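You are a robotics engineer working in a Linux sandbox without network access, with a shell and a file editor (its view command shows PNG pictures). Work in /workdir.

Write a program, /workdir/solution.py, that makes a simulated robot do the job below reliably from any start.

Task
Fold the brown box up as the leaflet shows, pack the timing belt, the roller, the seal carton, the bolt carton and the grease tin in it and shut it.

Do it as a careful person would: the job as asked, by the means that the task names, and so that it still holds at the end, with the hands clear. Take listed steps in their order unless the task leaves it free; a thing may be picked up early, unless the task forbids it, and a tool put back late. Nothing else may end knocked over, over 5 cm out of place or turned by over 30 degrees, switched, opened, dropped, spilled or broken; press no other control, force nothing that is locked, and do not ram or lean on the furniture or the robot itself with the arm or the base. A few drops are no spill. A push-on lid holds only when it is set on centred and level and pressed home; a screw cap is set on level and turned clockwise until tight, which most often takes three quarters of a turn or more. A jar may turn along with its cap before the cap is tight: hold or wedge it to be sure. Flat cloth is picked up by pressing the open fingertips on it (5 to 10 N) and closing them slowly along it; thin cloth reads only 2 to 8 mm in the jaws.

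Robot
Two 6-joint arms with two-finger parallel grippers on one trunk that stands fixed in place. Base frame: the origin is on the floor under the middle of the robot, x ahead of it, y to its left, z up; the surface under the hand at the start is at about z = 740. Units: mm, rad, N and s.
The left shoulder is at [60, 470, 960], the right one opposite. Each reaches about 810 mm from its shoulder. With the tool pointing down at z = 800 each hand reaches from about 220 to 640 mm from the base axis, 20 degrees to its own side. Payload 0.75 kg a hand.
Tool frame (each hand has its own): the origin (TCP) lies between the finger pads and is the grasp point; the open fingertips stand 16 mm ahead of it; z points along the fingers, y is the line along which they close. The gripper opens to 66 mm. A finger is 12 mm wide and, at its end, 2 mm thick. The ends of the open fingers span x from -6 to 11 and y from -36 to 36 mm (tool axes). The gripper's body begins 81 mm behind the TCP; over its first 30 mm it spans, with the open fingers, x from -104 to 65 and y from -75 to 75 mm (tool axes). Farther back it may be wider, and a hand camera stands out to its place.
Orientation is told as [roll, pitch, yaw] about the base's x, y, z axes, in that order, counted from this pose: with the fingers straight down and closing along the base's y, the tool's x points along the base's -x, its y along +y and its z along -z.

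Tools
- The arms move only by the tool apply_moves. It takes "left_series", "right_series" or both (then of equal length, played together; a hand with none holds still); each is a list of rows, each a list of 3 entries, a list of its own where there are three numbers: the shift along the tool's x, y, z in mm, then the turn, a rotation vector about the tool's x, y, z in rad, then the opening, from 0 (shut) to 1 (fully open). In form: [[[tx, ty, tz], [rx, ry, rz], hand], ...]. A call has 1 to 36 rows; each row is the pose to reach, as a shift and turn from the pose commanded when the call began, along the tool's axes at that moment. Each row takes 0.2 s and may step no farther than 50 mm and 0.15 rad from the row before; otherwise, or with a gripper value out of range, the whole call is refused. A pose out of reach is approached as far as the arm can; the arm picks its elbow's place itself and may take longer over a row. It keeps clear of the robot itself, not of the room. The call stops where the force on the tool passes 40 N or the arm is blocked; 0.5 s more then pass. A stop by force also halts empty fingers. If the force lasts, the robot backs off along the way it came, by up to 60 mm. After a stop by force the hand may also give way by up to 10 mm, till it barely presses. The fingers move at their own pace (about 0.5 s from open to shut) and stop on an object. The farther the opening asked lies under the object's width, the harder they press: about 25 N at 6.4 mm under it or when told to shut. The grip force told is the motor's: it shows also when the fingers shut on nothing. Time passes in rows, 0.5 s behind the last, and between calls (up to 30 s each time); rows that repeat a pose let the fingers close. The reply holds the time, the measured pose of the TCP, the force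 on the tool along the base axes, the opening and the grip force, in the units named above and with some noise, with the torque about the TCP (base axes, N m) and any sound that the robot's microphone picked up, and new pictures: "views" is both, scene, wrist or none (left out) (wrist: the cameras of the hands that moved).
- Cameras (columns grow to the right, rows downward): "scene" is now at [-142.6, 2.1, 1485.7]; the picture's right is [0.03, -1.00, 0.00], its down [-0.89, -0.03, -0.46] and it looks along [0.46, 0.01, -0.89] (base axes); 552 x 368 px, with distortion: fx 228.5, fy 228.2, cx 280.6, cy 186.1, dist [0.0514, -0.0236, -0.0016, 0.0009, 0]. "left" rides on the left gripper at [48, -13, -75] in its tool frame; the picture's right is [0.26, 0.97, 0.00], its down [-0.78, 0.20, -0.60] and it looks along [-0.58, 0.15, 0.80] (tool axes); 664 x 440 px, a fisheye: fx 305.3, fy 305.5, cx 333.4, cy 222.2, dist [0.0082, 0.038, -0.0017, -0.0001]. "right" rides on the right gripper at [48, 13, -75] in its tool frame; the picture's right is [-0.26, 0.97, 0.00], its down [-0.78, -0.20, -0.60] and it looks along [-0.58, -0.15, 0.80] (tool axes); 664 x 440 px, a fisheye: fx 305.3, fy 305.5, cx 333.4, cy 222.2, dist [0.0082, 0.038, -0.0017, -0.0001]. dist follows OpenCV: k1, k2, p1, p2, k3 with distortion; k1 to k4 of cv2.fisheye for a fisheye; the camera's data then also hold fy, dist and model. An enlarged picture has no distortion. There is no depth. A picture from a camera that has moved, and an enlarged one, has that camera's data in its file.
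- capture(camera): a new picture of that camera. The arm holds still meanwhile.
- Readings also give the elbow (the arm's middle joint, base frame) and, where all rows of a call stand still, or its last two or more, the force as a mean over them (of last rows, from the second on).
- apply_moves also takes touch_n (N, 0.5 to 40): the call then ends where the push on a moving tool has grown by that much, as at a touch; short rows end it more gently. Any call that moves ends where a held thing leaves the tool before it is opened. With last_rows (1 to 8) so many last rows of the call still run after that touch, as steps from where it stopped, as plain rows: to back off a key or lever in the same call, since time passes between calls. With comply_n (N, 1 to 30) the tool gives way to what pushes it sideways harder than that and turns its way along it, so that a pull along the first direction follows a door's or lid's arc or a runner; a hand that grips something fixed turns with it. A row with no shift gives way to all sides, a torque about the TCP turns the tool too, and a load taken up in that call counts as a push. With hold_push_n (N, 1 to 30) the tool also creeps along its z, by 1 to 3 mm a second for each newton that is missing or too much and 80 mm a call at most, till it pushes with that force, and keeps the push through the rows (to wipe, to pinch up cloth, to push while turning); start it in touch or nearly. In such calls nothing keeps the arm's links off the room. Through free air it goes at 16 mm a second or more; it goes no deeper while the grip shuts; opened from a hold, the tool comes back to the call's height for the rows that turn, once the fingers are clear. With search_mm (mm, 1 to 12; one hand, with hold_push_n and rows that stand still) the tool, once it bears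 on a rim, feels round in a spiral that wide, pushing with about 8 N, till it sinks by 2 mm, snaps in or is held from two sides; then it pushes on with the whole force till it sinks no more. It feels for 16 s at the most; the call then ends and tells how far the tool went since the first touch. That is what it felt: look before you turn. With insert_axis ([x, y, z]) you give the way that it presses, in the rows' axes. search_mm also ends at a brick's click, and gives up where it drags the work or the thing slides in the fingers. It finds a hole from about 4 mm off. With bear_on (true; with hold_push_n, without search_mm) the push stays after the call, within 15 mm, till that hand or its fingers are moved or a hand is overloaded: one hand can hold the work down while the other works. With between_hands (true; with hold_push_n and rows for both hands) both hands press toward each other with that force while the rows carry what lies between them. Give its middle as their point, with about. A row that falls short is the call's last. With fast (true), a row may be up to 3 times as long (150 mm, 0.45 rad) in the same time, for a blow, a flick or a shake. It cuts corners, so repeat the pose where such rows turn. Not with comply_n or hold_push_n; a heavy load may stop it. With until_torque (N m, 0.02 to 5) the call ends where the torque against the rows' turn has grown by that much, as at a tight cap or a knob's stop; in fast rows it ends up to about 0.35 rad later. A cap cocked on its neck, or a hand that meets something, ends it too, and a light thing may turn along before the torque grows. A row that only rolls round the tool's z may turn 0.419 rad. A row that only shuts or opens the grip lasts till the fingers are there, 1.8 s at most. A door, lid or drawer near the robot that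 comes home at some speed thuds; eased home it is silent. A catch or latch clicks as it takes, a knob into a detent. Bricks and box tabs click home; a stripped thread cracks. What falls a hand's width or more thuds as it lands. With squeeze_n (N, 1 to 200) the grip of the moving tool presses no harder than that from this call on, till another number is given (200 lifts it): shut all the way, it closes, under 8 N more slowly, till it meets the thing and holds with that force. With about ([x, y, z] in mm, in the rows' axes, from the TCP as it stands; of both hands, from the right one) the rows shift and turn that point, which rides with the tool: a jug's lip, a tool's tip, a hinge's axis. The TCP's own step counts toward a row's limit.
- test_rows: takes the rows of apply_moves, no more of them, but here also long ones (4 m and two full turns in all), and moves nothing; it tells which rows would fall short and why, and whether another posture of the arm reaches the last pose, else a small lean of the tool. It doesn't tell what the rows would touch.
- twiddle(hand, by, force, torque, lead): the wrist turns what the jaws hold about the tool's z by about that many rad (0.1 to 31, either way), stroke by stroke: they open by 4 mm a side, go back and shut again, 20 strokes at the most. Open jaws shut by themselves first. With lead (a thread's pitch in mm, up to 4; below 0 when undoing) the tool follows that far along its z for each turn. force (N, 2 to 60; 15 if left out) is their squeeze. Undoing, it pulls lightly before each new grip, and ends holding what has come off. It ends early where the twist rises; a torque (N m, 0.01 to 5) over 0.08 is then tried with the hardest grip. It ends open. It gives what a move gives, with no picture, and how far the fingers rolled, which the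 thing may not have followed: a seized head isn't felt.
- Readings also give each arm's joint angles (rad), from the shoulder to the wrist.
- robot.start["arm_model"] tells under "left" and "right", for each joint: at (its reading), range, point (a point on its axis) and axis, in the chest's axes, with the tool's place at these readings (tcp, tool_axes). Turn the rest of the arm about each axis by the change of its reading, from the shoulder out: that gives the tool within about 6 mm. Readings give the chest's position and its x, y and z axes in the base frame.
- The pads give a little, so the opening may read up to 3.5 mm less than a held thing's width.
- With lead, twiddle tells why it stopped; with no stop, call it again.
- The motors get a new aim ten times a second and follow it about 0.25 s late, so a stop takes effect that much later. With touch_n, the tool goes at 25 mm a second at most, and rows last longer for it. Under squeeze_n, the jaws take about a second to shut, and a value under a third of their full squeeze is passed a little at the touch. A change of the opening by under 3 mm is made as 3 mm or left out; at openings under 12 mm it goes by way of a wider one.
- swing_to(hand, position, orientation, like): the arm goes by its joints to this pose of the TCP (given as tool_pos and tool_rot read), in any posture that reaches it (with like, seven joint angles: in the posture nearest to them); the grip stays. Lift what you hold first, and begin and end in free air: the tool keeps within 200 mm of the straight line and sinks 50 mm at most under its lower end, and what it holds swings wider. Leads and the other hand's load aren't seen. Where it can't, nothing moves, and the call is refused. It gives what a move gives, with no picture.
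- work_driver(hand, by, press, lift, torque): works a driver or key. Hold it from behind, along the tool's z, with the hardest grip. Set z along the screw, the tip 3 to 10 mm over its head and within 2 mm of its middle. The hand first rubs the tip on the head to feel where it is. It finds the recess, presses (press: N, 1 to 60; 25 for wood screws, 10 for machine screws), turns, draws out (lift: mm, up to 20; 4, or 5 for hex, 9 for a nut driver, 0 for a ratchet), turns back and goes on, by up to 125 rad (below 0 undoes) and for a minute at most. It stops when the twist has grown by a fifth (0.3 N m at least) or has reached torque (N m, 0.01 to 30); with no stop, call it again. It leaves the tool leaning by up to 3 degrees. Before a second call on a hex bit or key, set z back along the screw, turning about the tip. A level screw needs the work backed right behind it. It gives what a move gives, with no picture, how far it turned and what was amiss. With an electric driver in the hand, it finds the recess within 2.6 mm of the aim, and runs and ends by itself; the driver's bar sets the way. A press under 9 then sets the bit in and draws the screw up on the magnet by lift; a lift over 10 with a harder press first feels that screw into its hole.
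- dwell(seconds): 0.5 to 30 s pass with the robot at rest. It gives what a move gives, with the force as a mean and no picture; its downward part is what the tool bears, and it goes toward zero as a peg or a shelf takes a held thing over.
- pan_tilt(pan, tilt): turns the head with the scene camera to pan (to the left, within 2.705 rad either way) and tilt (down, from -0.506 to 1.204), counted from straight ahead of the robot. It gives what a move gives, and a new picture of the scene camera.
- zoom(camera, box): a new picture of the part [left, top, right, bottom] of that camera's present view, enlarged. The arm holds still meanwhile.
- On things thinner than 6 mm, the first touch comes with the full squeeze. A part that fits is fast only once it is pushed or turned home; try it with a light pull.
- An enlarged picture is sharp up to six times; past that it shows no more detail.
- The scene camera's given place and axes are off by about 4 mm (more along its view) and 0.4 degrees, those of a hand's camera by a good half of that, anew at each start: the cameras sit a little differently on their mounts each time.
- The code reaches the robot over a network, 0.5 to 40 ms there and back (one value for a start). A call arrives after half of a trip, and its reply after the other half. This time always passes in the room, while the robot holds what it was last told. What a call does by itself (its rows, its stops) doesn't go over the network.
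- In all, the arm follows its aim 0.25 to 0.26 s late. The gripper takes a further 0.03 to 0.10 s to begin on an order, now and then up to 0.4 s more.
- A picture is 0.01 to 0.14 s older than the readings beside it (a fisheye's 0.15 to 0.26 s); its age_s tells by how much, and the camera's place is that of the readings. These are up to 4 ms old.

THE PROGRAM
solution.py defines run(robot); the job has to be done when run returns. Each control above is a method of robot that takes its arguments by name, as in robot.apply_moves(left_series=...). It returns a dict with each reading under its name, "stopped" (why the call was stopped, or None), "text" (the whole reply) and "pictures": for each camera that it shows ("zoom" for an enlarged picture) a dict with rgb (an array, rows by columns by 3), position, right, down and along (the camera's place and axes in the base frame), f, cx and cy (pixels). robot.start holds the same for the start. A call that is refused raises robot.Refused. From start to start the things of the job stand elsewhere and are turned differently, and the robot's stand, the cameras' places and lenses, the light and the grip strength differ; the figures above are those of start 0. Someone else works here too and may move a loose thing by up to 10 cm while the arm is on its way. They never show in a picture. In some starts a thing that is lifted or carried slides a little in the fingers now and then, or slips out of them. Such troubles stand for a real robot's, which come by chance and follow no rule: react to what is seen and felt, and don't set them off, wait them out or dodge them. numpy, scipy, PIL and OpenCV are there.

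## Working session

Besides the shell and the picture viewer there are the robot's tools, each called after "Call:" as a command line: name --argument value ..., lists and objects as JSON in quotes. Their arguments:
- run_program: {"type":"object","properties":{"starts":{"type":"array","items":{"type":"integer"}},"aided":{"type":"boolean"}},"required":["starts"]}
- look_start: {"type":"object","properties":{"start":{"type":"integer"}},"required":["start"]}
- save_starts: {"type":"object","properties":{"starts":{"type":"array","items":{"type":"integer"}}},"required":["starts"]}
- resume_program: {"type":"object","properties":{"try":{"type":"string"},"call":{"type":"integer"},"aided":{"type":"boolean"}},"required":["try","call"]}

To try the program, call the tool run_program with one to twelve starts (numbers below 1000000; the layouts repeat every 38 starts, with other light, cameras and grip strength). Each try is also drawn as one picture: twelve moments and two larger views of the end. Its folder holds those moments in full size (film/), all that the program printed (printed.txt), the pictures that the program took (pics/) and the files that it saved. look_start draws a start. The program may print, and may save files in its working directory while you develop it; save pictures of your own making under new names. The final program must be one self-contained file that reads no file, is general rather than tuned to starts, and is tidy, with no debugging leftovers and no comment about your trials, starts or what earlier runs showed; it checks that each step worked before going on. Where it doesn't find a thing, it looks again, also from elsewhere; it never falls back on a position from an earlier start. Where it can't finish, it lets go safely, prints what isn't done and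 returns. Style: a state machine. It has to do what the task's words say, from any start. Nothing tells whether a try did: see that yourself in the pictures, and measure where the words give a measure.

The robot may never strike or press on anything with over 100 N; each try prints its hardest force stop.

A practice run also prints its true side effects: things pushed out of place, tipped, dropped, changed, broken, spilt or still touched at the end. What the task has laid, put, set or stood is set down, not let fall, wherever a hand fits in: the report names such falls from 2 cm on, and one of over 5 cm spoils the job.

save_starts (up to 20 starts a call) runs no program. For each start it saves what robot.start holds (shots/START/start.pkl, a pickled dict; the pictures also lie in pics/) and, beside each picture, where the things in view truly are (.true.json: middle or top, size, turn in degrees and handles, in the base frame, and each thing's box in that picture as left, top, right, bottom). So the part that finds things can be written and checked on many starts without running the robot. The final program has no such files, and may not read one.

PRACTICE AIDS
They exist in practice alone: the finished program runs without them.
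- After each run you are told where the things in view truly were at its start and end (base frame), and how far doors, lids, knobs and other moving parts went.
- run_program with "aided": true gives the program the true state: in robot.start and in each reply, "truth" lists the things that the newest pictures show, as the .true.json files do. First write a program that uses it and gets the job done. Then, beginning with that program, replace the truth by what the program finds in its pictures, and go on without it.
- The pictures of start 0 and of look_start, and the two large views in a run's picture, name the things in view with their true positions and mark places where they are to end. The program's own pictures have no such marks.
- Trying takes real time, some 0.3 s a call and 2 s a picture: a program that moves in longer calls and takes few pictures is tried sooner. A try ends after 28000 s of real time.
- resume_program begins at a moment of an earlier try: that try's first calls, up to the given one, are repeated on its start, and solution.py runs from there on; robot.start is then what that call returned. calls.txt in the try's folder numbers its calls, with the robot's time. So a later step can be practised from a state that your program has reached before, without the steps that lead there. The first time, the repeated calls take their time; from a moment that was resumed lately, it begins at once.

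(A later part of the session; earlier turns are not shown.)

```bash
cd /workdir && cat src/p4_bench.py; sed -n 1,140p src/p1_model.py
```

```text
# ------------------------------------------------------------------------------------------- the bench

WORK_LOW, WORK_HIGH = np.array([215, -640]), np.array([840, 640])
TABLE_TOP = block((0, -1500, 600), (1500, 1500, TABLE))


class Bench:
    """What is known about the table and the things on it, and the ways of looking at them."""

    def __init__(self, body):
        self.body = body
        self.errors = {'scene': np.zeros(6), 'left': np.zeros(12), 'right': np.zeros(12)}
        self.overview = self.box = self.leaflet = self.floor_plan = None
        self.furniture = [*OWN_BODY, block((520, -1500, 600), (1500, 1500, 1100))]
        self.items, self.bent, self.doubted = {}, set(), ZERO

    def solids(self, box=False):
        """The furniture and the items, and on request the table and the box."""
        solids = self.furniture + [item.solid() for item in self.items.values()]
        return Solids(solids + ([TABLE_TOP, *self.box.solids()] if box else []))

    # ---- pictures

    def zoom(self, points):
        """An enlarged view of these points from the head."""
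        pixels, size = self.overview.pixels(np.array(points, float)), self.overview.free.shape[::-1]
        frame = np.r_[np.maximum(pixels.min(0) - 4, 0), np.minimum(pixels.max(0) + 4, size)]
        picture = self.body.robot.zoom(camera='scene', box=frame.astype(int).tolist())['pictures']['zoom']
        return View(picture, self.errors['scene'], self.body.arms)

    def zoom_table(self, low, high):
        return self.zoom(list(product((low[0], high[0]), (low[1], high[1]), (TABLE, TABLE + 30))))

    def zoom_box(self):
        corners = np.vstack(self.box.corners())
        return self.zoom([*corners, *(self.box.at(x, y, 0) for x in (-200, 200) for y in (-260, 430))])

    def wrist(self, arm):
        arm.wait(0.4, views='wrist')
        return View(self.body.last['pictures'][arm.name], self.errors[arm.name], self.body.arms, arm)

    # ---- the room

    def survey(self):
        """Find the leaflet, the blank, the items and the free parts of the table."""
        picture = self.body.robot.pan_tilt(pan=0.0, tilt=0.95)['pictures']['scene']
        self.overview = View(picture, self.errors['scene'], self.body.arms)
        view = self.zoom_table((180, -450), (760, 450))
        self.box, agreement = fit_box([view], search_box(view, Box(400, -80, 0)))
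        if agreement < 0.9:
            raise Trouble('the blank is not in view')
        self.leaflet = find_leaflet(view)
        self.find_items()
        self.map_table()

    def map_table(self):
        plan = Patch(self.overview, (200, -800), (900, 800), 4, is_table)
        things = plan.cover(self.box.corners() + [item.corners() for item in self.items.values()])
        plan.marked |= cv2.dilate(things, np.ones((7, 7))) > 0
        self.floor_plan, (foot, middle) = plan, self.leaflet
        x, y = plan.ground[:, 0, 0], plan.ground[0, :, 1]
        bare = plan.marked[(x > max(foot - 330, 280)) & (x < foot + 120)].mean(0)
        right = y[(y < -400) & (bare < 0.5)].max(initial=-800)
        left = y[(y > middle + 350) & (bare < 0.85)].min(initial=800)
        self.furniture = [
            *OWN_BODY,
            block((0, -215, 0), (60, 215, 310), pitch(np.radians(26)), np.array([foot, middle, TABLE])),
            block((foot + 40, middle - 215, TABLE), (foot + 300, middle + 215, TABLE + 80)),
            block((foot + 260, -1500, 0), (1500, 1500, 2000)),
            block((0, -1500, 0), (1500, min(right - 90, -620), 970)),
            block((250, left, 0), (1500, 1500, TABLE + 35)),
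            block((foot - 120, left + 100, 0), (1500, 1500, TABLE + 320))]

    def spot(self, view, names=KINDS, low=WORK_LOW, high=WORK_HIGH):
        """Note the items that a view shows; returns their names."""
        sheet = np.r_[self.leaflet, TABLE] + [(x, y, z) for x, z in ((0, 0), (135, 280)) for y in (-205, 205)]
        found = {name: find_item(view, name, low, high, sheet) for name in names}
        for name, item in found.items():
            if item:
                self.items[name] = item
                item.foot += self.in_box(item) * CARD * (view.place - item.foot) / (view.place[2] - TABLE)
        return [name for name in found if found[name]]

    def find_items(self, names=KINDS):
        """Look over the table from the head, part by part, until these items are found; returns the missing ones."""
        missing = list(names)
        parts = [(WORK_LOW, (WORK_HIGH[0], -150)), ((WORK_LOW[0], 100), WORK_HIGH), ((200, -300), (700, 300))]
        if len(missing) == 1 and missing[0] in self.items:
            foot = self.items[missing[0]].foot[:2]
            parts.insert(0, (foot - 150, foot + 150))
        for low, high in parts:
            if missing:
                found = self.spot(self.zoom_table(low, high), missing)
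                missing = [name for name in missing if name not in found]
        return missing

    def wall_gap(self, item):
        """How far an item keeps from the walls, inside the box."""
        flat = self.box.local(item.corners())[:, :2]
        return min((flat - (-100, -83.5)).min(), ((100, 90) - flat).min())

    def in_box(self, item):
        return self.wall_gap(item) > -6

    def contents(self):
        return [item for item in self.items.values() if self.in_box(item)]

    # ---- the box

    def look(self, *loose, arm=None):
        """Measure the box's place and creases from the head, and from a hand too if one is given."""
        views = [self.zoom_box()] + ([self.wrist(arm)] if arm else [])
        for view, item in product(views, self.contents()):
            view.hide(item.corners(-3))
        box, agreement = fit_box(views, self.box, loose, self.bent)
        if agreement < 0.9:
            views[0] = self.zoom_table((180, -500), (760, 500))
            box, agreement = max((box, agreement), fit_box(views, search_box(views[0], self.box), loose, self.bent),
                                 fit_box(views, self.box, {*loose, *self.bent}), key=lambda fit: fit[1])
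        if agreement < 0.8:
            raise Trouble('the box does not look as expected')
        self.move_box(box)
        self.bent.update(loose)
        return views[0]

    def move_box(self, box):
        """Note where the box is now; what lies in it goes along."""
        for item in self.contents():
            item.foot, item.turn = box.at(*self.box.local(item.foot)), item.turn + box.place[2] - self.box.place[2]
        self.box = box

    def expect(self, **angles):
        self.box = self.box.changed(angles={name.replace('_', ' '): angle for name, angle in angles.items()})


"""Fold a die-cut box with two arms, pack five parts into it and shut it.

Lengths are in mm and forces in N; hinge angles and leans are in degrees, joint angles and yaws in rad.
The box frame has its origin on the table under the middle of the box floor, with Y toward the lid.
"Far" and "near" are the box's +X and -X sides.
"""
from collections import Counter, namedtuple
from functools import partial
from itertools import product

import cv2
import numpy as np
from scipy.ndimage import gaussian_filter1d

TABLE = 740.0
ZERO = np.zeros(3)
EX, EY, UP = np.eye(3)


class Trouble(Exception):
    """A step did not work; the state machine clears the hands and tries it again."""


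# ------------------------------------------------------------------------------------------- geometry

def unit(v):
    return np.asarray(v, float) / np.linalg.norm(v)


def rotation(vector):
    return cv2.Rodrigues(np.array(vector, float))[0]


def rotation_vector(matrix):
    return cv2.Rodrigues(np.array(matrix, float))[0].ravel()


def roll(a):
    c, s = np.cos(a), np.sin(a)
    return np.array([[1, 0, 0], [0, c, -s], [0, s, c]])


def pitch(a):
    c, s = np.cos(a), np.sin(a)
    return np.array([[c, 0, s], [0, 1, 0], [-s, 0, c]])


def yaw(a):
    c, s = np.cos(a), np.sin(a)
    return np.array([[c, -s, 0], [s, c, 0], [0, 0, 1]])


def heading(degrees):
    return np.array([np.cos(np.radians(degrees)), np.sin(np.radians(degrees))])


def tool_axes(closing, lean=ZERO):
    """Axes of a hand that points down and closes along `closing`, its wrist tilted by the vector `lean`."""
    y = unit(closing)
    return rotation(np.cross(UP, np.radians(lean))) @ np.column_stack([np.cross(y, -UP), y, -UP])


def grid(low, high, step):
    """Points on the table, x by y."""
    x, y = np.meshgrid(np.arange(low[0], high[0], step), np.arange(low[1], high[1], step), indexing='ij')
    return np.dstack([x, y, np.full(x.shape, TABLE)])


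def hull(points):
    """The corners of the convex hull of plane points, counter-clockwise, as indices."""
    return cv2.convexHull(np.asarray(points, np.float32), returnPoints=False).ravel()


def outward(polygon):
    side = np.roll(polygon, -1, 0) - polygon
    return np.c_[side[:, 1], -side[:, 0]] / np.maximum(np.linalg.norm(side, axis=1), 1e-9)[:, None]


def outside(polygon, points):
    """How far points lie beyond the sides of a convex polygon (negative inside)."""
    normals = outward(polygon)
    return (points @ normals.T - (normals * polygon).sum(1)).max(-1)


def gap(a, b):
    """The distance between two convex polygons (negative if they overlap)."""
    return max((q @ outward(p).T - (outward(p) * p).sum(1)).min(0).max() for p, q in ((a, b), (b, a)))


Solid = namedtuple('Solid', 'centre axes half')


def block(low, high, axes=np.eye(3), origin=ZERO):
    low, high = np.array(low, float), np.array(high, float)
    return Solid(origin + axes @ (low + high) / 2, axes, (high - low) / 2)


def estimate(residuals, spread, tolerance, start):
    """Parameters that bring the residuals toward zero, outliers aside; `spread` is how large each may be."""
    x = np.array(start, float)
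    for _ in range(3):
        now = residuals(x)
        slope = np.column_stack([(residuals(x + step / 1000) - now) * 1000 for step in np.diag(spread)])
        weighted = slope.T * 0.2 / (tolerance ** 2 + now ** 2)
        x -= spread * np.linalg.solve(weighted @ slope + np.eye(len(x)), weighted @ now + x / spread)
    return x


def climb(score, start, steps):
    """The nearest peak of a score, by trial steps that are halved twice."""
    x, best = np.array(start, float), score(start)
    for size in (1, 0.5, 0.25):
        for _ in range(12):
            trials = [x + sign * size * step for step in np.diag(steps) if step.any() for sign in (1, -1)]
            scores = [score(trial) for trial in trials]
            if max(scores) <= best:
                break
            x, best = trials[np.argmax(scores)], max(scores)
    return x


class Solids:
    """A set of oriented blocks that tells its distance from spheres."""

    def __init__(self, solids):
        self.centres, self.axes, self.halves = (np.array(v) for v in zip(*solids))

    def distance(self, spheres):
        beyond = np.abs((spheres[:, :3] - self.centres[:, None]) @ self.axes) - self.halves[:, None]
        distance = np.linalg.norm(np.maximum(beyond, 0), axis=2) + np.minimum(beyond.max(2), 0)
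        return (distance - spheres[:, 3]).min()


def sphere_gap(a, b):
    return (np.linalg.norm(a[:, None, :3] - b[:, :3], axis=2) - a[:, 3:] - b[:, 3]).min()


# ------------------------------------------------------------------------------------------- the things

CARD = 3.0
```

```bash
cd /workdir && sed -n 140,283p src/p1_model.py; sed -n '/^def fit_box/,/^def search_box/p' src/p3_vision.py
```

```text
CARD = 3.0
WALL, WALL_TOP, INNER_WALL, LID, FLAP = 48.1, 6.7, 45.9, 173.0, 40.0
HALF_X, HALF_Y, EAR_Y, WING_X = 101.5, 91.6, 88.2, 97.0
SIDES = {'far': 1, 'near': -1}
FRONT = ('front wall', 'wall top', 'inner wall')

Panel = namedtuple('Panel', 'parent hinge axis corners')


def make_panels():
    """The blank lying flat, parents first. A positive angle lifts a panel toward its parent's inner face."""
    panels = {}

    def add(name, parent, hinge, away, outline):
        corners = np.array([(x, y, z) for z in (0, CARD) for x, y in outline], float)
        panels[name] = Panel(parent, np.r_[hinge, CARD / 2], np.cross(away, UP), corners)

    def across(*half):
        return [(s * x, y) for x, y in half for s in (1, -1)]

    add('floor', None, (0, 0), EX, across((HALF_X, -HALF_Y), (HALF_X, HALF_Y)))
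    add('front wall', 'floor', (0, -HALF_Y), -EY, across((103, -HALF_Y), (103, -139.7)))
    add('wall top', 'front wall', (0, -139.7), -EY, across((99, -139.7), (99, -146.4)))
    add('inner wall', 'wall top', (0, -146.4), -EY, across((98.7, -146.4), (95.8, -192.3)))
    add('back wall', 'floor', (0, HALF_Y), EY, across((HALF_X, HALF_Y), (HALF_X, 139.7)))
    add('lid', 'back wall', (0, 139.7), EY, across((WING_X, 139.7), (WING_X, 312.7)))
    add('flap', 'lid', (0, 312.7), EY, across((93, 312.7), (81, 352.7)))
    for end, s in SIDES.items():
        def mirrored(*outline):
            return [(s * x, y) for x, y in outline]

        add(f'{end} tab', 'inner wall', (0, -192.3), -EY,
            mirrored((38.5, -192.3), (40.5, -195.3), (71.5, -195.3), (73.5, -192.3)))
        add(f'{end} side', 'floor', (s * HALF_X, 0), s * EX,
            mirrored((HALF_X, -EAR_Y), (149.6, -EAR_Y), (149.6, EAR_Y), (HALF_X, EAR_Y)))
        add(f'{end} front ear', f'{end} side', (0, -EAR_Y), -EY,
            mirrored((104.5, -EAR_Y), (104.5, -148.2), (137.5, -148.2), (147.6, -128.2), (147.6, -EAR_Y)))
        add(f'{end} back ear', f'{end} side', (0, EAR_Y), EY,
            mirrored((104.5, EAR_Y), (104.5, 143.2), (138, 143.2), (147.6, 123.2), (147.6, EAR_Y)))
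        add(f'{end} wing', 'lid', (s * WING_X, 0), s * EX,
            mirrored((WING_X, 146), (104, 147.5), (113, 153), (122, 163), (130, 175.5), (137, 189), (137, 290.5),
                     (WING_X, 306)))
    return panels


PANELS = make_panels()


def spring_back(angle):
    """Where a crease comes to rest after it was bent this far."""
    return max(0.0, 0.65 * (angle - 15))


def spring(angle, farthest=0.0):
    """How far (rad) a crease at `angle` is strained, once it has been bent as far as `farthest`."""
    return max(0.0, np.radians(angle - max(0.0, 0.68 * (max(farthest, angle) - 15))))


class Box:
    """Where the box stands and how each crease is bent."""

    def __init__(self, x, y, turn, angles=None):
        self.place = np.array([x, y, turn], float)
        self.angles = dict(angles or dict.fromkeys(PANELS, 0.0))

    @property
    def axes(self):
        return yaw(self.place[2])

    @property
    def origin(self):
        return np.r_[self.place[:2], TABLE]

    def at(self, *point):
        return self.origin + self.axes @ np.array(point, float)

    def local(self, point):
        return (point - self.origin) @ self.axes

    def tool(self, closing, lean=ZERO):
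        return self.axes @ tool_axes(closing, lean)

    def changed(self, by=ZERO, angles=()):
        return Box(*(self.place + by), {**self.angles, **dict(angles)})

    def frames(self):
        """For each panel the turn and shift that take its flat coordinates to the base frame."""
        frames = {None: (self.axes, self.origin)}
        for name, panel in PANELS.items():
            axes, shift = frames[panel.parent]
            bend = rotation(panel.axis * np.radians(self.angles[name]))
            frames[name] = axes @ bend, shift + axes @ (panel.hinge - bend @ panel.hinge)
        del frames[None]
        return frames

    def corners(self):
        return [PANELS[name].corners @ axes.T + shift for name, (axes, shift) in self.frames().items()]

    def solids(self):
        return [block(PANELS[name].corners.min(0), PANELS[name].corners.max(0), *frame)
                for name, frame in self.frames().items()]


# size: length, width, height; slot: its place in the box; closing: the box axis along which it is held there
Kind = namedtuple('Kind', 'size shape slot closing')
KINDS = {
    'timing belt': Kind((137, 43, 26), 'oval', (-52, 7), EX),
    'roller': Kind((50, 50, 27), 'round', (63, -29), EY),
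    'seal carton': Kind((50, 50, 22), 'square', (4, 38), EY),
    'bolt carton': Kind((62, 36, 24), 'oblong', (3, -31), EX),
    'grease tin': Kind((44, 44, 24), 'round', (62, 38), EY),
}


class Item:
    """A part to be packed: the middle of its underside and the yaw of its length."""

    def __init__(self, name, foot, turn=0.0):
        self.name, self.kind = name, KINDS[name]
        self.foot, self.turn = np.array(foot, float), turn

    def outline(self, inset=0):
        length, width = np.array(self.kind.size[:2]) - 2 * inset
        if self.kind.shape in ('square', 'oblong'):
            flat = np.array([(1, 1), (-1, 1), (-1, -1), (1, -1)]) * (length / 2, width / 2)
        else:
            flat = heading(np.arange(7.5, 360, 15)).T * width / 2
            flat[:, 0] += np.sign(flat[:, 0]) * (length - width) / 2
        return flat @ yaw(self.turn)[:2, :2].T + self.foot[:2]

    def corners(self, inset=0, bottom=0):
        return np.array([(x, y, self.foot[2] + z) for z in (bottom, self.kind.size[2]) for x, y in self.outline(inset)])

    def solid(self):
        length, width, height = self.kind.size
        return block((-length / 2, -width / 2, 0), (length / 2, width / 2, height), yaw(self.turn), self.foot)

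    def spheres(self):
        length, width, height = self.kind.size
        return np.array([np.r_[self.foot + yaw(self.turn) @ (x, y, height / 2), 15]
                         for x in np.linspace(12 - length / 2, length / 2 - 12, 2 + length // 60)
                         for y in (12 - width / 2, width / 2 - 12)])


def fit_box(views, box, loose=(), bent=()):
    """The box as the views show it, and how well. The `bent` creases may be a little off, the `loose` ones far."""
    patches, expected = [box_patch(view, box, 70, 2) for view in views], box.angles

    def score(trial):
        corners = trial.corners()
        return (sum(patch.score(corners) for patch in patches)
                - 0.05 * sum((trial.angles[name] - expected[name]) ** 2 for name in loose))

    if set(FRONT) <= set(loose):
        shapes = product(range(0, 91, 10), range(0, 91, 18), range(0, 91, 15))
        box = max((box.changed(angles=zip(FRONT, shape)) for shape in shapes), key=score)
    for _ in range(2):
        for name in loose:
            angles = np.arange(-48 if 'ear' in name else 0, 113, 4)
            box = max((box.changed(angles={name: angle}) for angle in angles), key=score)
        box = box.changed(climb(lambda by: score(box.changed(by)), ZERO, (4, 4, 0.02)))
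    names = [name for name in PANELS if name in loose or name in bent]
    spread = np.r_[5, 5, 0.02, [8 if name in loose else 1.5 for name in names]]

    def varied(x):
        return box.changed(x[:3], {name: box.angles[name] + by for name, by in zip(names, x[3:])})

    change = np.zeros(len(spread))
    for reach in (8, 5, 3):
        edges = [view.edges(varied(change), reach) for view in views]
        change = estimate(lambda x: misfit(varied(x), views, edges), spread, reach / 4, change)
    box = varied(change)
    return box, patches[0].agreement(box.corners())[0]


def fit_cameras(views, box):
    """The errors of all cameras and joints that make these views of the flat blank agree, and the blank's place."""
    hand = [3] * 3 + [0.004] * 3 + [0.01, 0.01, 0.01, 0.03, 0.03, 0.1]
    spread = np.r_[15, 15, 0.02, [4] * 3, [0.007] * 3, hand, hand]

    def apply(x):
        errors = {'scene': x[3:9], 'left': x[9:21], 'right': x[21:]}
        for view in views:
            view.correct(errors[view.name])
        return box.changed(x[:3]), errors

    change = np.zeros(len(spread))
    for reach in (40, 28, 18, 11, 7, 4, 3):
        edges = [view.edges(apply(change)[0], reach if view.arm else min(reach, 8)) for view in views]
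        change = estimate(lambda x: misfit(apply(x)[0], views, edges), spread, reach / 3, change)
    box, errors = apply(change)
    for name in errors:
        good = sum((abs(misfit(box, [view], [e])) < 1.5).sum() for view, e in zip(views, edges) if view.name == name)
        if good < (100 if name == 'scene' else 400):
            raise Trouble(f'the {name} camera\'s pictures of the blank do not fit together')
    return box, errors


def item_patch(view, low, high, step, mark):
    """Where an item's colour is; a band's colour counts only between two parts of that."""
    patch = Patch(view, low, high, step, mark.test)
    if mark.label:
        reach = 42 / step
        far_off = cv2.distanceTransform(np.uint8(~patch.marked), cv2.DIST_L2, 5) > reach
        between = cv2.distanceTransform(np.uint8(~far_off), cv2.DIST_L2, 5) > reach
        patch.marked |= between & Patch(view, low, high, step, mark.label).marked
    return patch


def find_item(view, name, low, high, screen):
    """The item of this name within a part of the table, or None. Pictures on the `screen` don't count."""
    kind, mark, shadow, found = KINDS[name], MARKS[name], view.flatten(screen), []
    wide = item_patch(view, np.subtract(low, 60), np.add(high, 60), 2, mark)
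    area = (kind.size[0] - 2 * mark.inset) * (kind.size[1] - 2 * mark.inset)
    for blob in wide.blobs(0.4 * area):
        middle = wide.ground[blob].mean(0)
        if blob.sum() * 4 > 4 * area or outside(shadow[hull(shadow)], middle[:2]) < 0:
            continue
        foot = middle + (view.place - middle) * (mark.bottom + kind.size[2]) / 2 / (view.place[2] - TABLE)
        patch = item_patch(view, middle[:2] - 0.9 * kind.size[0] - 10, middle[:2] + 0.9 * kind.size[0] + 10, 1, mark)
        shape = max(patch.blobs(0), key=np.sum, default=None)
        if shape is None or (shape & patch.marked).sum() < 0.55 * (shape & patch.known).sum():
            continue
        patch.marked, patch.known = shape, patch.known | shape
        patch.votes = patch.vote()

        def placed(x):
            return Item(name, (x[0], x[1], TABLE), x[2])

        def score(x):
            return patch.score([placed(x).corners(mark.inset, mark.bottom)])

        turning = kind.shape != 'round'
        start = max((np.r_[foot[:2], turn] for turn in np.radians(np.arange(0, 180 if turning else 1, 6))), key=score)
        item = placed(climb(score, start, (2, 2, 0.04 * turning)))
        common, in_view = patch.agreement([item.corners(mark.inset, mark.bottom)])
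        top = grid(item.foot - 15, item.foot + 15, 2) + kind.size[2] * UP
        labelled = not mark.label or mark.label(*tints(view.sample(view.pixels(top))[0])).mean() > 0.3
        if common > 0.72 and in_view > 0.6 and labelled and np.all((item.foot[:2] > low) & (item.foot[:2] < high)):
            found.append((common, item))
    return max(found, key=lambda entry: entry[0])[1] if found else None


def find_leaflet(view):
    """The leaflet's foot line: its x and the y of its middle."""
    patch = Patch(view, (400, -450), (800, 450), 2, is_paper)
    patch.marked = cv2.morphologyEx(np.uint8(patch.marked), cv2.MORPH_OPEN, np.ones((3, 3))) > 0
    blob = max(patch.blobs(20000), key=np.sum, default=None)
    if blob is None:
        raise Trouble('the leaflet is not in view')
    points = patch.ground[blob]
    foot = np.percentile(points[:, 0], 1) - 2
    ends = points[abs(points[:, 0] - foot - 20) < 4, 1]
    return np.array([foot, (ends.min() + ends.max()) / 2])
```

```bash
cd /workdir && sed -n '/^class Arm/,$p' src/p2_arms.py | sed -n '1,260p'
```

```text
class Arm:
    """One soft arm, steered by its true pose: the joints' zero errors, friction and give are allowed for."""

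    def __init__(self, body, name):
        self.body, self.name = body, name
        self.sign = 1.0 if name == 'right' else -1.0
        self.shoulder = np.array([60.0, -self.sign * 470, 960.0])
        self.offsets = np.zeros(6)
        self.load = np.zeros((0, 4))
        self.sent = self.reading()
        self.row = Row(self.joints(), (LAG_UP + LAG_DOWN) / 2, ZERO, self.width, None)

    # ---- kinematics

    def forward(self, q):
        """The tool's place and axes, the elbow and the wrist."""
        swing = yaw(self.sign * q[0])
        elbow = self.shoulder + swing @ pitch(q[1] + ELBOW_BEND)[:, 2] * UPPER_ARM
        forearm = swing @ pitch(q[1] + q[2])
        wrist = elbow + forearm[:, 2] * FOREARM
        axes = forearm @ yaw(self.sign * q[3]) @ pitch(q[4]) @ yaw(self.sign * q[5])
        return wrist + axes[:, 2] * WRIST, axes, elbow, wrist

    def inverse(self, place, axes):
        wrist = place - axes[:, 2] * WRIST - self.shoulder
        cosine = np.clip((wrist @ wrist - UPPER_ARM ** 2 - FOREARM ** 2) / (2 * UPPER_ARM * FOREARM), -1, 1)
        bend, swing = np.arccos(cosine), np.arctan2(wrist[1], wrist[0])
        lift = (np.arctan2(np.hypot(*wrist[:2]), wrist[2])
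                - np.arctan2(FOREARM * np.sin(bend), UPPER_ARM + FOREARM * cosine))
        m = (yaw(swing) @ pitch(lift + bend)).T @ axes
        return np.array([self.sign * swing, lift - ELBOW_BEND, bend + ELBOW_BEND,
                         self.sign * np.arctan2(m[1, 2], m[0, 2]), np.arccos(np.clip(m[2, 2], -1, 1)),
                         self.sign * np.arctan2(m[2, 1], -m[2, 0])])

    def solve(self, way, finger=0):
        q = self.inverse(way.tip - way.axes @ fingertip(way.opening, finger), way.axes)
        return q if np.all((q > JOINT_LOW) & (q < JOINT_HIGH)) else None

    def jacobian(self, q):
        place, axes, elbow, wrist = self.forward(q)
        swing = yaw(self.sign * q[0])
        forearm = swing @ pitch(q[1] + q[2])
        joint_axes = np.array([self.sign * UP, swing[:, 1], swing[:, 1], self.sign * forearm[:, 2],
                               (forearm @ yaw(self.sign * q[3]))[:, 1], self.sign * axes[:, 2]])
        levers = place - np.array([self.shoulder, self.shoulder, elbow, wrist, wrist, wrist])
        return np.c_[np.cross(joint_axes, levers) / 1000, joint_axes].T

    def spheres(self, q=None, opening=None):
        """Spheres (x, y, z, radius) that cover the hand, what it carries and the arm."""
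        place, axes, elbow, wrist = self.forward(self.row.joints if q is None else q)
        finger = FINGER_SPHERES + (0, (self.row.opening if opening is None else opening) / 2, 0, 0)
        hand = np.vstack([finger, finger * (1, -1, 1, 1), HAND_SPHERES, self.load])
        hand[:, :3] = hand[:, :3] @ axes.T + place
        links = np.vstack([np.linspace(wrist, elbow, 7)[1:], np.linspace(elbow, self.shoulder, 7)[1:4]])
        return np.vstack([hand, np.c_[links, np.full(len(links), 38)]])

    # ---- readings

    @property
    def other(self):
        return self.body.left if self is self.body.right else self.body.right

    @property
    def width(self):
        return min(OPEN, self.body.last[f'{self.name}_grip_width'])

    @property
    def squeeze(self):
        return self.body.last[f'{self.name}_grasp_force']

    @property
    def force(self):
        return np.array(self.body.last.get(f'{self.name}_mean force', self.body.last[f'{self.name}_ft_force']))

    @property
    def axes(self):
        return self.forward(self.row.joints)[1]

    def reading(self):
        about_x, about_y, about_z = self.body.last[f'{self.name}_tool_rot']
        return (np.array(self.body.last[f'{self.name}_tool_pos'], float),
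                yaw(about_z) @ pitch(about_y) @ roll(about_x) @ FINGERS_DOWN)

    def joints(self):
        q = np.delete(self.body.last[f'{self.name}_joint angles'], 2)
        (place, axes), (rough_place, rough_axes) = self.reading(), self.forward(q)[:2]
        j = self.jacobian(q)
        error = np.r_[(place - rough_place) / 1000, rotation_vector(axes @ rough_axes.T)]
        return q + np.linalg.solve(j.T @ j + 1e-4 * np.eye(6), j.T @ error) + self.offsets

    def tip(self, finger=0):
        place, axes = self.forward(self.joints())[:2]
        return place + axes @ fingertip(self.width, finger)

    def set_offsets(self, offsets):
        self.row = self.row._replace(joints=self.row.joints + offsets - self.offsets)
        self.offsets = offsets

    # ---- planning

    def line(self, ways, finger=0, step=25, turn=0.1):
        """Rows that take a fingertip straight from pose to pose."""
        q, lag, push, opening, _ = self.row
        place, axes = self.forward(q)[:2]
        tip, rows = place + axes @ fingertip(opening, finger), []
        for way in ways:
            spin = rotation_vector(axes.T @ way.axes)
            count = way.rows or int(np.ceil(max(
                1, np.linalg.norm(way.tip - tip) / step, np.linalg.norm(spin) / turn,
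                np.linalg.norm(way.push - push) / 6, abs(finger * (way.opening - opening)) / 6)))
            for u in np.arange(1, count + 1) / count:
                now = Way(tip + u * (way.tip - tip), axes @ rotation(u * spin),
                          opening + u * (way.opening - opening), push + u * (way.push - push))
                goal = self.solve(now, finger)
                if goal is None or np.abs(goal - q).max() > 1.5:
                    raise Trouble(f'a pose is out of the {self.name} hand\'s reach')
                lag, q = np.clip(lag + 4 * (goal - q), LAG_DOWN, LAG_UP), goal
                lever = now.axes @ fingertip(now.opening, finger) / 1000
                torque = self.jacobian(q).T @ np.r_[now.push, np.cross(lever, now.push)]
                rows.append(Row(q, lag, now.push, now.opening, q - self.offsets + lag + COMPLIANCE * torque))
            tip, axes, opening, push = way[:4]
        return rows

    def clearance(self, q, opening, solids):
        spheres = self.spheres(q, opening)
        return min(solids.distance(spheres), sphere_gap(spheres, self.other.spheres()))

    def ease(self, ways, solids, finger=0, room=20):
        """How far a run of poses keeps from the joints' limits and from obstacles: 1 is ample, 0 is not at all."""
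        limits, free, before = 1.0, 1.0, None
        for way in ways:
            q = self.solve(way, finger)
            if q is None or (before is not None and np.abs(q - before).max() > 2):
                return -9.0
            limits = min(limits, min(*(q - JOINT_LOW), *(JOINT_HIGH - q), q[2] - JOINT_LOW[2] - 0.15) / 0.3)
            free, before = min(free, self.clearance(q, way.opening, solids) / room), q
        return 0.9 * min(limits, free) + 0.1 * max(limits, free)

    def between(self, a, b, fine=1):
        stride = np.linalg.norm(self.forward(a)[0] - self.forward(b)[0])
        return np.linspace(a, b, 1 + int(np.ceil(fine * max(1, np.abs(b - a).sum() / 0.2, stride / 35))))[1:]

    def route(self, goal, opening, solids, margin):
        """Joint angles to pass on a free way to `goal`, found by growing a tree from each end."""
        start, random = self.row.joints, np.random.default_rng(0)
        ends = [(q, self.clearance(q, opening, solids)) for q in (start, goal)]

        def free(a, b):
            return all(self.clearance(q, opening, solids)
                       > min(margin, *(room - 2 + 20 * np.abs(q - end)[:3].sum() for end, room in ends))
                       for q in random.permutation(self.between(a, b, 2)))

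        if free(start, goal):
            return [goal]
        trees = [[start]], [[goal]]
        for n in range(500):
            spread = min(1.0, 0.15 + n / 120)
            q = start + np.clip(random.uniform(-0.3, 1.3), 0, 1) * (goal - start)
            q = q + spread * random.normal((-0.1, -0.3, 0, 0, 0, 0), (0.25, 0.2, 0.25, 0.3, 0.3, 0.4))
            q = np.clip(q, JOINT_LOW + 0.12, JOINT_HIGH - 0.05)
            if self.clearance(q, opening, solids) < margin / 2:
                continue
            joined = []
            for tree in trees:
                nearest = min(tree, key=lambda path: np.abs(path[-1] - q) @ (3, 3, 3, 1, 1, 0.5))
                branch = next((path for path in (tree[0], nearest) if free(path[-1], q)), None)
                if branch:
                    tree.append(branch + [q])
                    joined.append(tree[-1])
            if len(joined) == 2:
                return joined[0][1:] + joined[1][-2::-1]
        raise Trouble(f'no free way for the {self.name} hand')

    # ---- moving

    def move(self, *ways, finger=0, step=25, turn=0.1, **options):
        if not self.body.play({self: self.line(ways, finger, step, turn)}, **options):
            self.body.play({self: self.line(ways[-1:], finger, step, turn)}, **options)

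    def shift(self, by, opening=None, push=ZERO, rows=None, **options):
        """Move from where the hand truly is, keeping its orientation."""
        opening = self.row.opening if opening is None else opening
        self.move(Way(self.tip() + by, self.axes, opening, push, rows), **options)

    def travel(self, way, solids, finger=0, margin=15):
        """Go to a pose through free air."""
        goal = self.solve(way, finger)
        if goal is None:
            raise Trouble(f'a pose is out of the {self.name} hand\'s reach')
        q, rows = self.row.joints, []
        for corner in self.route(goal, max(way.opening, self.width), solids, margin):
            lag = np.clip(self.row.lag + 4 * (corner - q), LAG_DOWN, LAG_UP)
            rows += [Row(p, lag, ZERO, way.opening, p - self.offsets + lag) for p in [*self.between(q, corner), corner]]
            q = corner
        self.body.play({self: rows})

    def wait(self, seconds, **options):
        self.body.play({self: [self.row._replace(order=None)] * max(1, round(seconds / 0.2))}, **options)

    def settle(self, tip, finger=0):
        """Trim the push until the fingertip, in free air, is at `tip`; returns the push that this takes."""
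        for _ in range(4):
            error = tip - self.tip(finger)
            if np.linalg.norm(error) < 1:
                break
            j = self.jacobian(self.row.joints)[:3]
            push = self.row.push + np.linalg.solve(1000 * (j * COMPLIANCE) @ j.T + 0.5 * np.eye(3), error)
            self.move(Way(tip, self.axes, self.row.opening, push, 1), finger=finger)
        return self.row.push

    def descend(self, way, levels, finger=0):
        """Go down toward a pose by stages, taking up the arm's error on the way; returns the pose to ask for."""
        bias = np.zeros(3)
        for stage, level in enumerate(levels):
            self.move(way._replace(tip=way.tip + level * UP + bias), finger=finger, step=10)
            error = way.tip + level * UP - self.tip(finger)
            if stage and error[2] < -9:
                raise Trouble(f'the {self.name} hand came down on something')
            bias += 0.8 * error
        return way._replace(tip=way.tip + bias)

    def bear(self, way, force, finger=0):
        """Come down on something and push until the motors report this force; returns the push that this takes."""
        push = way.push - 0.6 * force * UP
        self.move(way._replace(push=push), way._replace(push=push, rows=3), finger=finger, step=5)
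        push = push - np.clip(force - self.force[2], 0, 0.6 * force) * UP
        self.move(way._replace(push=push), finger=finger)
        return push


class Body:
    """Both arms and the link to the robot."""

    def __init__(self, robot):
        self.robot, self.last, self.clicks = robot, robot.start, 0
        self.left, self.right = self.arms = Arm(self, 'left'), Arm(self, 'right')

    def play(self, plans, **options):
        """Run rows on one arm or both. False: card slid out of the fingers. Any other stop raises Trouble."""
        series = {arm: self.fill(arm, rows) for arm, rows in plans.items()}
        length = max(map(len, series.values()))
        for first in range(0, length, 36):
            part = {arm: (steps + steps[-1:] * length)[first:min(first + 36, length)] for arm, steps in series.items()}
            for arm, steps in part.items():
                start, axes = arm.sent
                options[f'{arm.name}_series'] = [
                    [(axes.T @ (place - start)).tolist(), rotation_vector(axes.T @ turned).tolist(),
                     float(np.clip(row.opening / OPEN, 0, 1))] for (place, turned), row in steps]
            self.last = self.robot.apply_moves(**options)
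            for arm, steps in part.items():
                arm.sent, arm.row = steps[-1]
            self.clicks += sum(line.count('click') for line in self.last['text'].split('\n') if 'heard' in line)
            if self.last['stopped'] or 'out of reach' in self.last['text']:
                return self.halted(series)
        return True

    @staticmethod
    def fill(arm, rows):
        """The tool poses to ask for, with more of them wherever a row would be too long."""
        (place, axes), steps = arm.sent, []
```

```bash
cd /workdir && cat dev/mv3.sh; echo; grep -n "^== \|Failed" runs/104_start1/printed.txt | sed -n 8,30p; sh dev/mv3.sh 104_start1 400 462 | cut -c1-210
```

```text
# mv3.sh run first last [drop]: only front angles
awk -v a=$2 -v b=$3 '$1>=a && $1<=b' /workdir/runs/$1/moves.txt | grep -v -E "${4:-travel|wait|descend}" | sed -E 's/\| [lr]  at [^|#]*//; s/\. / /g; s/\.\]/]/g; s/ +/ /g; s/ [a-z_]+:[0-9]+ \|/ |/; s/ (fbe|nbe|bw|l|flap|fwg|nw)=[0-9]+//g' | cut -c1-190

44:== fold the far front ear in @call 322 t=617
48:== bend the inner wall @call 352 t=677
53:== lock the front wall @call 382 t=740
63:Failed to lock the front wall: a move was stopped: stopped in row 9 (right hand): the force on the tool passed its limit at 44 N (the readings are from after the stop); the commanded pose is now the measured one.
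64:== lock the front wall @call 461 t=882
72:Failed to lock the front wall: a move was stopped: stopped in row 9 (right hand): the force on the tool passed its limit at 44 N (the readings are from after the stop); the commanded pose is now the measured one.
73:== lock the front wall @call 494 t=949
77:Failed to lock the front wall: a move was stopped: stopped in row 9 (right hand): the force on the tool passed its limit at 46 N (the readings are from after the stop); the commanded pose is now the measured one.
78:== lock the front wall @call 514 t=994
82:Failed to lock the front wall: a move was stopped: stopped in row 9 (right hand): the force on the tool passed its limit at 43 N (the readings are from after the stop); the commanded pose is now the measured one.
83:== lock the front wall @call 534 t=1039
87:Failed to lock the front wall: a move was stopped: stopped in row 9 (right hand): the force on the tool passed its limit at 44 N (the readings are from after the stop); the commanded pose is now the measured one.
88:== lock the front wall @call 554 t=1084
92:Failed to lock the front wall: a move was stopped: stopped in row 9 (right hand): the force on the tool passed its limit at 46 N (the readings are from after the stop); the commanded pose is now the measured one.
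93:== lock the front wall @call 574 t=1129
99:Failed to lock the front wall: a move was stopped: stopped in row 9 (right hand): the force on the tool passed its limit at 47 N (the readings are from after the stop); the commanded pose is now the measured one.
406 approach:1114 sweep:1287 | r* at [ 487 -109 45] err [0.6 0.7 1.7] push [0 0 0] F [0 1 2] w 65.9/66 g 0 # wt=16 iw=2 fs=81 ffe=82 ns=79
407 sweep:1288 | r* at [ 478 -110 37] err [ 0.1 -0.1 -2.4] push [0 0 0] F [ 6 4 -2] w 65.9/66 g 0 # wt=16 iw=2 fs=84 ffe=82 ns=79
408 sweep:1292 | r* at [ 473 -110 38] err [ 0.1 -0.2 -2.5] push [-1 -0 0] F [ 7 4 -1] w 65.9/66 g 0 # wt=16 iw=2 fs=92 ffe=82 ns=79
409 sweep:1292 | r* at [ 471 -110 38] err [ 1.2 -0.3 -3.3] push [-2 -0 -0] F [ 8 6 -3] w 65.9/66 g 0 # wt=16 iw=2 fs=92 ffe=82 ns=79
410 sweep:1292 | r* at [ 468 -110 39] err [ 2.8 -2 -3.8] push [-2 -0 -0] F [12 5 -4] w 65.9/66 g 0 # wt=16 iw=2 fs=92 ffe=82 ns=79
411 sweep:1292 | r* at [ 466 -110 40] err [ 3.8 -2.5 -4.4] push [-2 -0 -0] F [ 9 5 -5] w 65.9/66 g 0 # wt=16 iw=2 fs=92 ffe=82 ns=79
412 sweep:1292 | r* at [ 465 -110 40] err [ 3.9 -3.4 -4.7] push [-2 -0 -0] F [11 5 -4] w 65.9/66 g 0 # wt=16 iw=2 fs=92 ffe=82 ns=79
414 sweep:1301 | r* at [ 472 -110 39] err [-1.2 1.5 -0.7] push [-1 -0 0] F [-4 -3 1] w 65.9/66 g 0 # wt=16 iw=2 fs=92 ffe=82 ns=79
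415 sweep:1301 | r* at [ 478 -110 37] err [ 0.7 0 -0 ] push [0 0 0] F [-5 -4 -0] w 65.9/66 g 0 # wt=16 iw=2 fs=92 ffe=82 ns=79
416 sweep:1304 | r* at [ 490 -109 87] err [ 2 -1.4 -4.3] push [0 0 0] F [-0 0 -3] w 65.9/66 g 0 # wt=16 fs=92 ffe=82 ns=79 nfe=82
421 approach:1114 sweep:1287 | r* at [ 311 -110 44] err [0.6 1.6 2.7] push [0 0 0] F [0 0 1] w 65.9/66 g 0 # wt=16 iw=2 fs=92 ns=79 nfe=82
422 sweep:1288 | r* at [ 320 -110 36] err [0.6 0.9 1.2] push [ 0 -0 0] F [-3 -3 0] w 65.9/66 g 0 # wt=16 iw=2 fs=92 ns=79 nfe=82
423 sweep:1292 | r* at [ 329 -110 38] err [ 2.9 -0.9 2 ] push [ 2 -0 0] F [-3 -2 1] w 65.9/66 g 0 # wt=16 iw=2 fs=92 ns=92 nfe=82
424 sweep:1292 | r* at [ 327 -110 37] err [ 4.3 -0.8 2.4] push [ 2 -0 -0] F [-1 1 1] w 65.9/66 g 0 # wt=16 iw=2 fs=92 ns=92 nfe=82
425 sweep:1292 | r* at [ 328 -110 37] err [ 3.3 -0.7 2.9] push [ 3 -0 -0] F [-4 -3 2] w 65.9/66 g 0 # wt=16 iw=2 fs=92 ns=92 nfe=82
426 sweep:1292 | r* at [ 329 -110 36] err [ 2.5 -0.4 2.2] push [ 3 -0 -0] F [-6 -3 3] w 65.9/66 g 0 # wt=16 iw=2 fs=92 ns=92 nfe=82
427 sweep:1292 | r* at [ 330 -110 36] err [ 1.8 -0.2 2.3] push [ 3 -0 -0] F [-6 -4 2] w 65.9/66 g 0 # wt=16 iw=2 fs=92 ns=92 nfe=82
429 sweep:1301 | r* at [ 326 -110 37] err [ 5.1 -0.6 0.8] push [ 1 -0 0] F [ 3 4 -2] w 65.9/66 g 0 # wt=16 iw=2 fs=92 ns=92 nfe=82
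430 sweep:1301 | r* at [ 320 -110 36] err [2.9 0.5 1.6] push [ 0 -0 0] F [ 4 4 -2] w 65.9/66 g 0 # wt=16 iw=2 fs=92 ns=91 nfe=82
431 sweep:1304 | r* at [ 308 -109 86] err [0.5 2.1 1.8] push [0 0 0] F [-0 0 -2] w 65.9/66 g 0 # wt=16 fs=92 ffe=82 ns=91 nfe=82
436 approach:1114 roll_front:1377 | r* at [ 441 -263 8] err [0.5 2.3 2.3] push [0 0 0] F [-3 -1 1] w 0.0/0 g 26 # wt=16 iw=2 fs=92 ffe=82 ns=91
437 roll_front:1378 | r* at [ 442 -251 8] err [ 1.2 -2.3 1.7] push [0 0 0] F [-4 -3 2] w 0.0/0 g 26 # wt=16 iw=2 fs=92 ffe=82 ns=91
438 roll_front:1380 | r* at [ 442 -243 32] err [1.9 2.1 3.5] push [0 3 1] F [ 4 -1 -3] w 0.0/0 g 26 # fw=6 wt=29 iw=9 fs=91 ffe=82 ns=91
439 roll_front:1380 | r* at [ 442 -223 59] err [0.3 3.4 2.6] push [0 4 1] F [ 0 -3 -4] w 0.0/0 g 26 # fw=21 wt=36 iw=12 fs=90 ffe=82 ns=90
440 roll_front:1380 | r* at [ 442 -206 70] err [-0.1 1.4 1.2] push [0 3 0] F [ 0 -3 -3] w 19.7/20 g 0 # fw=39 wt=36 iw=12 fs=88 ffe=84 ns=88
441 roll_front:1380 | r* at [ 443 -194 68] err [-0 2.8 3 ] push [ 0 3 -1] F [-4 -4 2] w 49.4/50 g 0 # fw=58 wt=35 iw=11 fs=86 ffe=86 ns=87
442 roll_front:1380 | r* at [ 443 -180 62] err [-0.5 3.7 2.9] push [ 0 3 -2] F [-3 -3 5] w 65.9/66 g 0 # fw=72 wt=35 iw=11 fs=86 ffe=88 ns=86
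443 roll_front:1380 | r* at [ 444 -166 56] err [-0.8 5 3.6] push [ 0 2 -2] F [-4 -2 5] w 65.9/66 g 0 # fw=80 wt=43 iw=14 fs=86 ffe=88 ns=86
444 roll_front:1380 | r* at [ 444 -157 42] err [-1.2 2.5 0.9] push [ 0 1 -4] F [-2 -2 4] w 65.9/66 g 0 # fw=78 wt=77 iw=15 fs=86 ffe=88 ns=86
445 roll_front:1380 | r* at [ 444 -152 31] err [0.4 0.7 3.7] push [-0 -2 -5] F [-8 -5 12] w 58.6/58 g 0 # fw=79 wt=78 iw=40 fs=90 ffe=90 ns=90
446 roll_front:1380 | r* at [ 444 -151 21] err [ 0.2 0.9 -0.2] push [-0 -3 -4] F [-5 1 4] w 44.8/44 g 2 # fw=86 wt=77 iw=68 fs=90 ffe=89 ns=90
447 roll_front:1380 | r* at [ 444 -151 17] err [-0.1 3.5 2.5] push [-0 -2 -2] F [-4 -0 4] w 27.3/27 g 1 # fw=88 wt=84 iw=73 fs=90 ffe=90 ns=90
448 roll_front:1380 | r* at [ 444 -152 19] err [-0.4 4.8 1.1] push [0 3 0] F [-2 -3 -2] w 16.2/5 g 28 # fw=89 wt=81 iw=86 fs=90 ffe=90 ns=90
449 squeeze_front:1399 | r* at [ 444 -142 8] err [-1.1 3.1 1.9] push [0 0 0] F [-3 0 1] w 40.2/40 g 1 # fw=86 wt=75 iw=70 fs=90 ffe=89 ns=90
450 squeeze_front:1402 | r* at [ 444 -147 8] err [ 1.9 -3.3 0.5] push [0 0 0] F [ 1 -1 -2] w 8.1/0 g 33 # fw=90 wt=70 iw=110 fs=90 ffe=90 ns=90
452 squeeze_front:1408 | r* at [ 443 -150 22] err [-3 3 -3.2] push [0 0 0] F [ 1 4 -1] w 16.2/16 g 2 # fw=89 wt=67 iw=102 fs=90 ffe=90 ns=90
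453 squeeze_front:1409 | r* at [ 443 -150 7] err [-2.1 1 11.3] push [ 0 0 -15] F [-10 -7 37] w 8.1/0 g 33 # fw=90 wt=70 iw=110 fs=90 ffe=90 ns=90
454 squeeze_front:1410 | r* at [ 443 -150 7] err [-0.8 -1 -0.7] push [0 0 0] F [-1 -1 1] w 16.2/16 g 0 # fw=90 wt=70 iw=109 fs=90 ffe=90 ns=90
455 squeeze_front:1408 | r* at [ 443 -150 22] err [-0.9 -1.3 -2.9] push [0 0 0] F [-0 -1 -2] w 16.2/16 g 0 # fw=90 wt=70 iw=109 fs=90 ffe=90 ns=90
456 squeeze_front:1409 | r* at [ 443 -150 7] err [-0.5 -0.1 12.1] push [ 0 0 -15] F [2 1 3] w 8.1/0 g 33 # fw=90 wt=71 iw=109 fs=90 ffe=90 ns=90
457 withdraw:1137 | r* at [ 443 -150 90] err [ 1.1 -1.1 -1.1] push [0 0 0] F [ 0 0 -2] w 20.2/20 g 0 # fw=90 wt=70 iw=109 fs=90 ffe=90 ns=90
458 withdraw:1137 | l* at [401 54 90] err [ 2.4 -1.2 1.9] push [0 0 0] F [ 3 -3 -3] w 19.7/20 g 0 # fw=52 wt=45 iw=65 fs=90 ffe=88 nfe=88
```

```bash
cd /workdir && for r in runs/10[0-4]_start*; do echo $r; grep -E "squeeze_front:[0-9]+ \|" $r/moves.txt | grep -E "push \[ *-?0\.? +-?0\.? +-15" | sed -E 's/\| [lr]  at [^|#]*//; s/\. / /g; s/\.\]/]/g; s/ +/ /g; s/ [a-z_]+:[0-9]+ \|/ |/; s/ (fbe|nbe|bw|l|flap|fwg|nw|fs|ns|ffe|nfe)=[0-9]+//g' | cut -c1-170 | head -4; done 2>/dev/null | head -80
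```

```text
runs/100_start0
runs/100_start12
runs/100_start19
runs/100_start5
runs/101_start19
runs/102_start0
runs/103_start0
runs/104_start1
runs/104_start12
runs/104_start14
runs/104_start18
runs/104_start2
runs/104_start3
runs/104_start4
runs/104_start6
```

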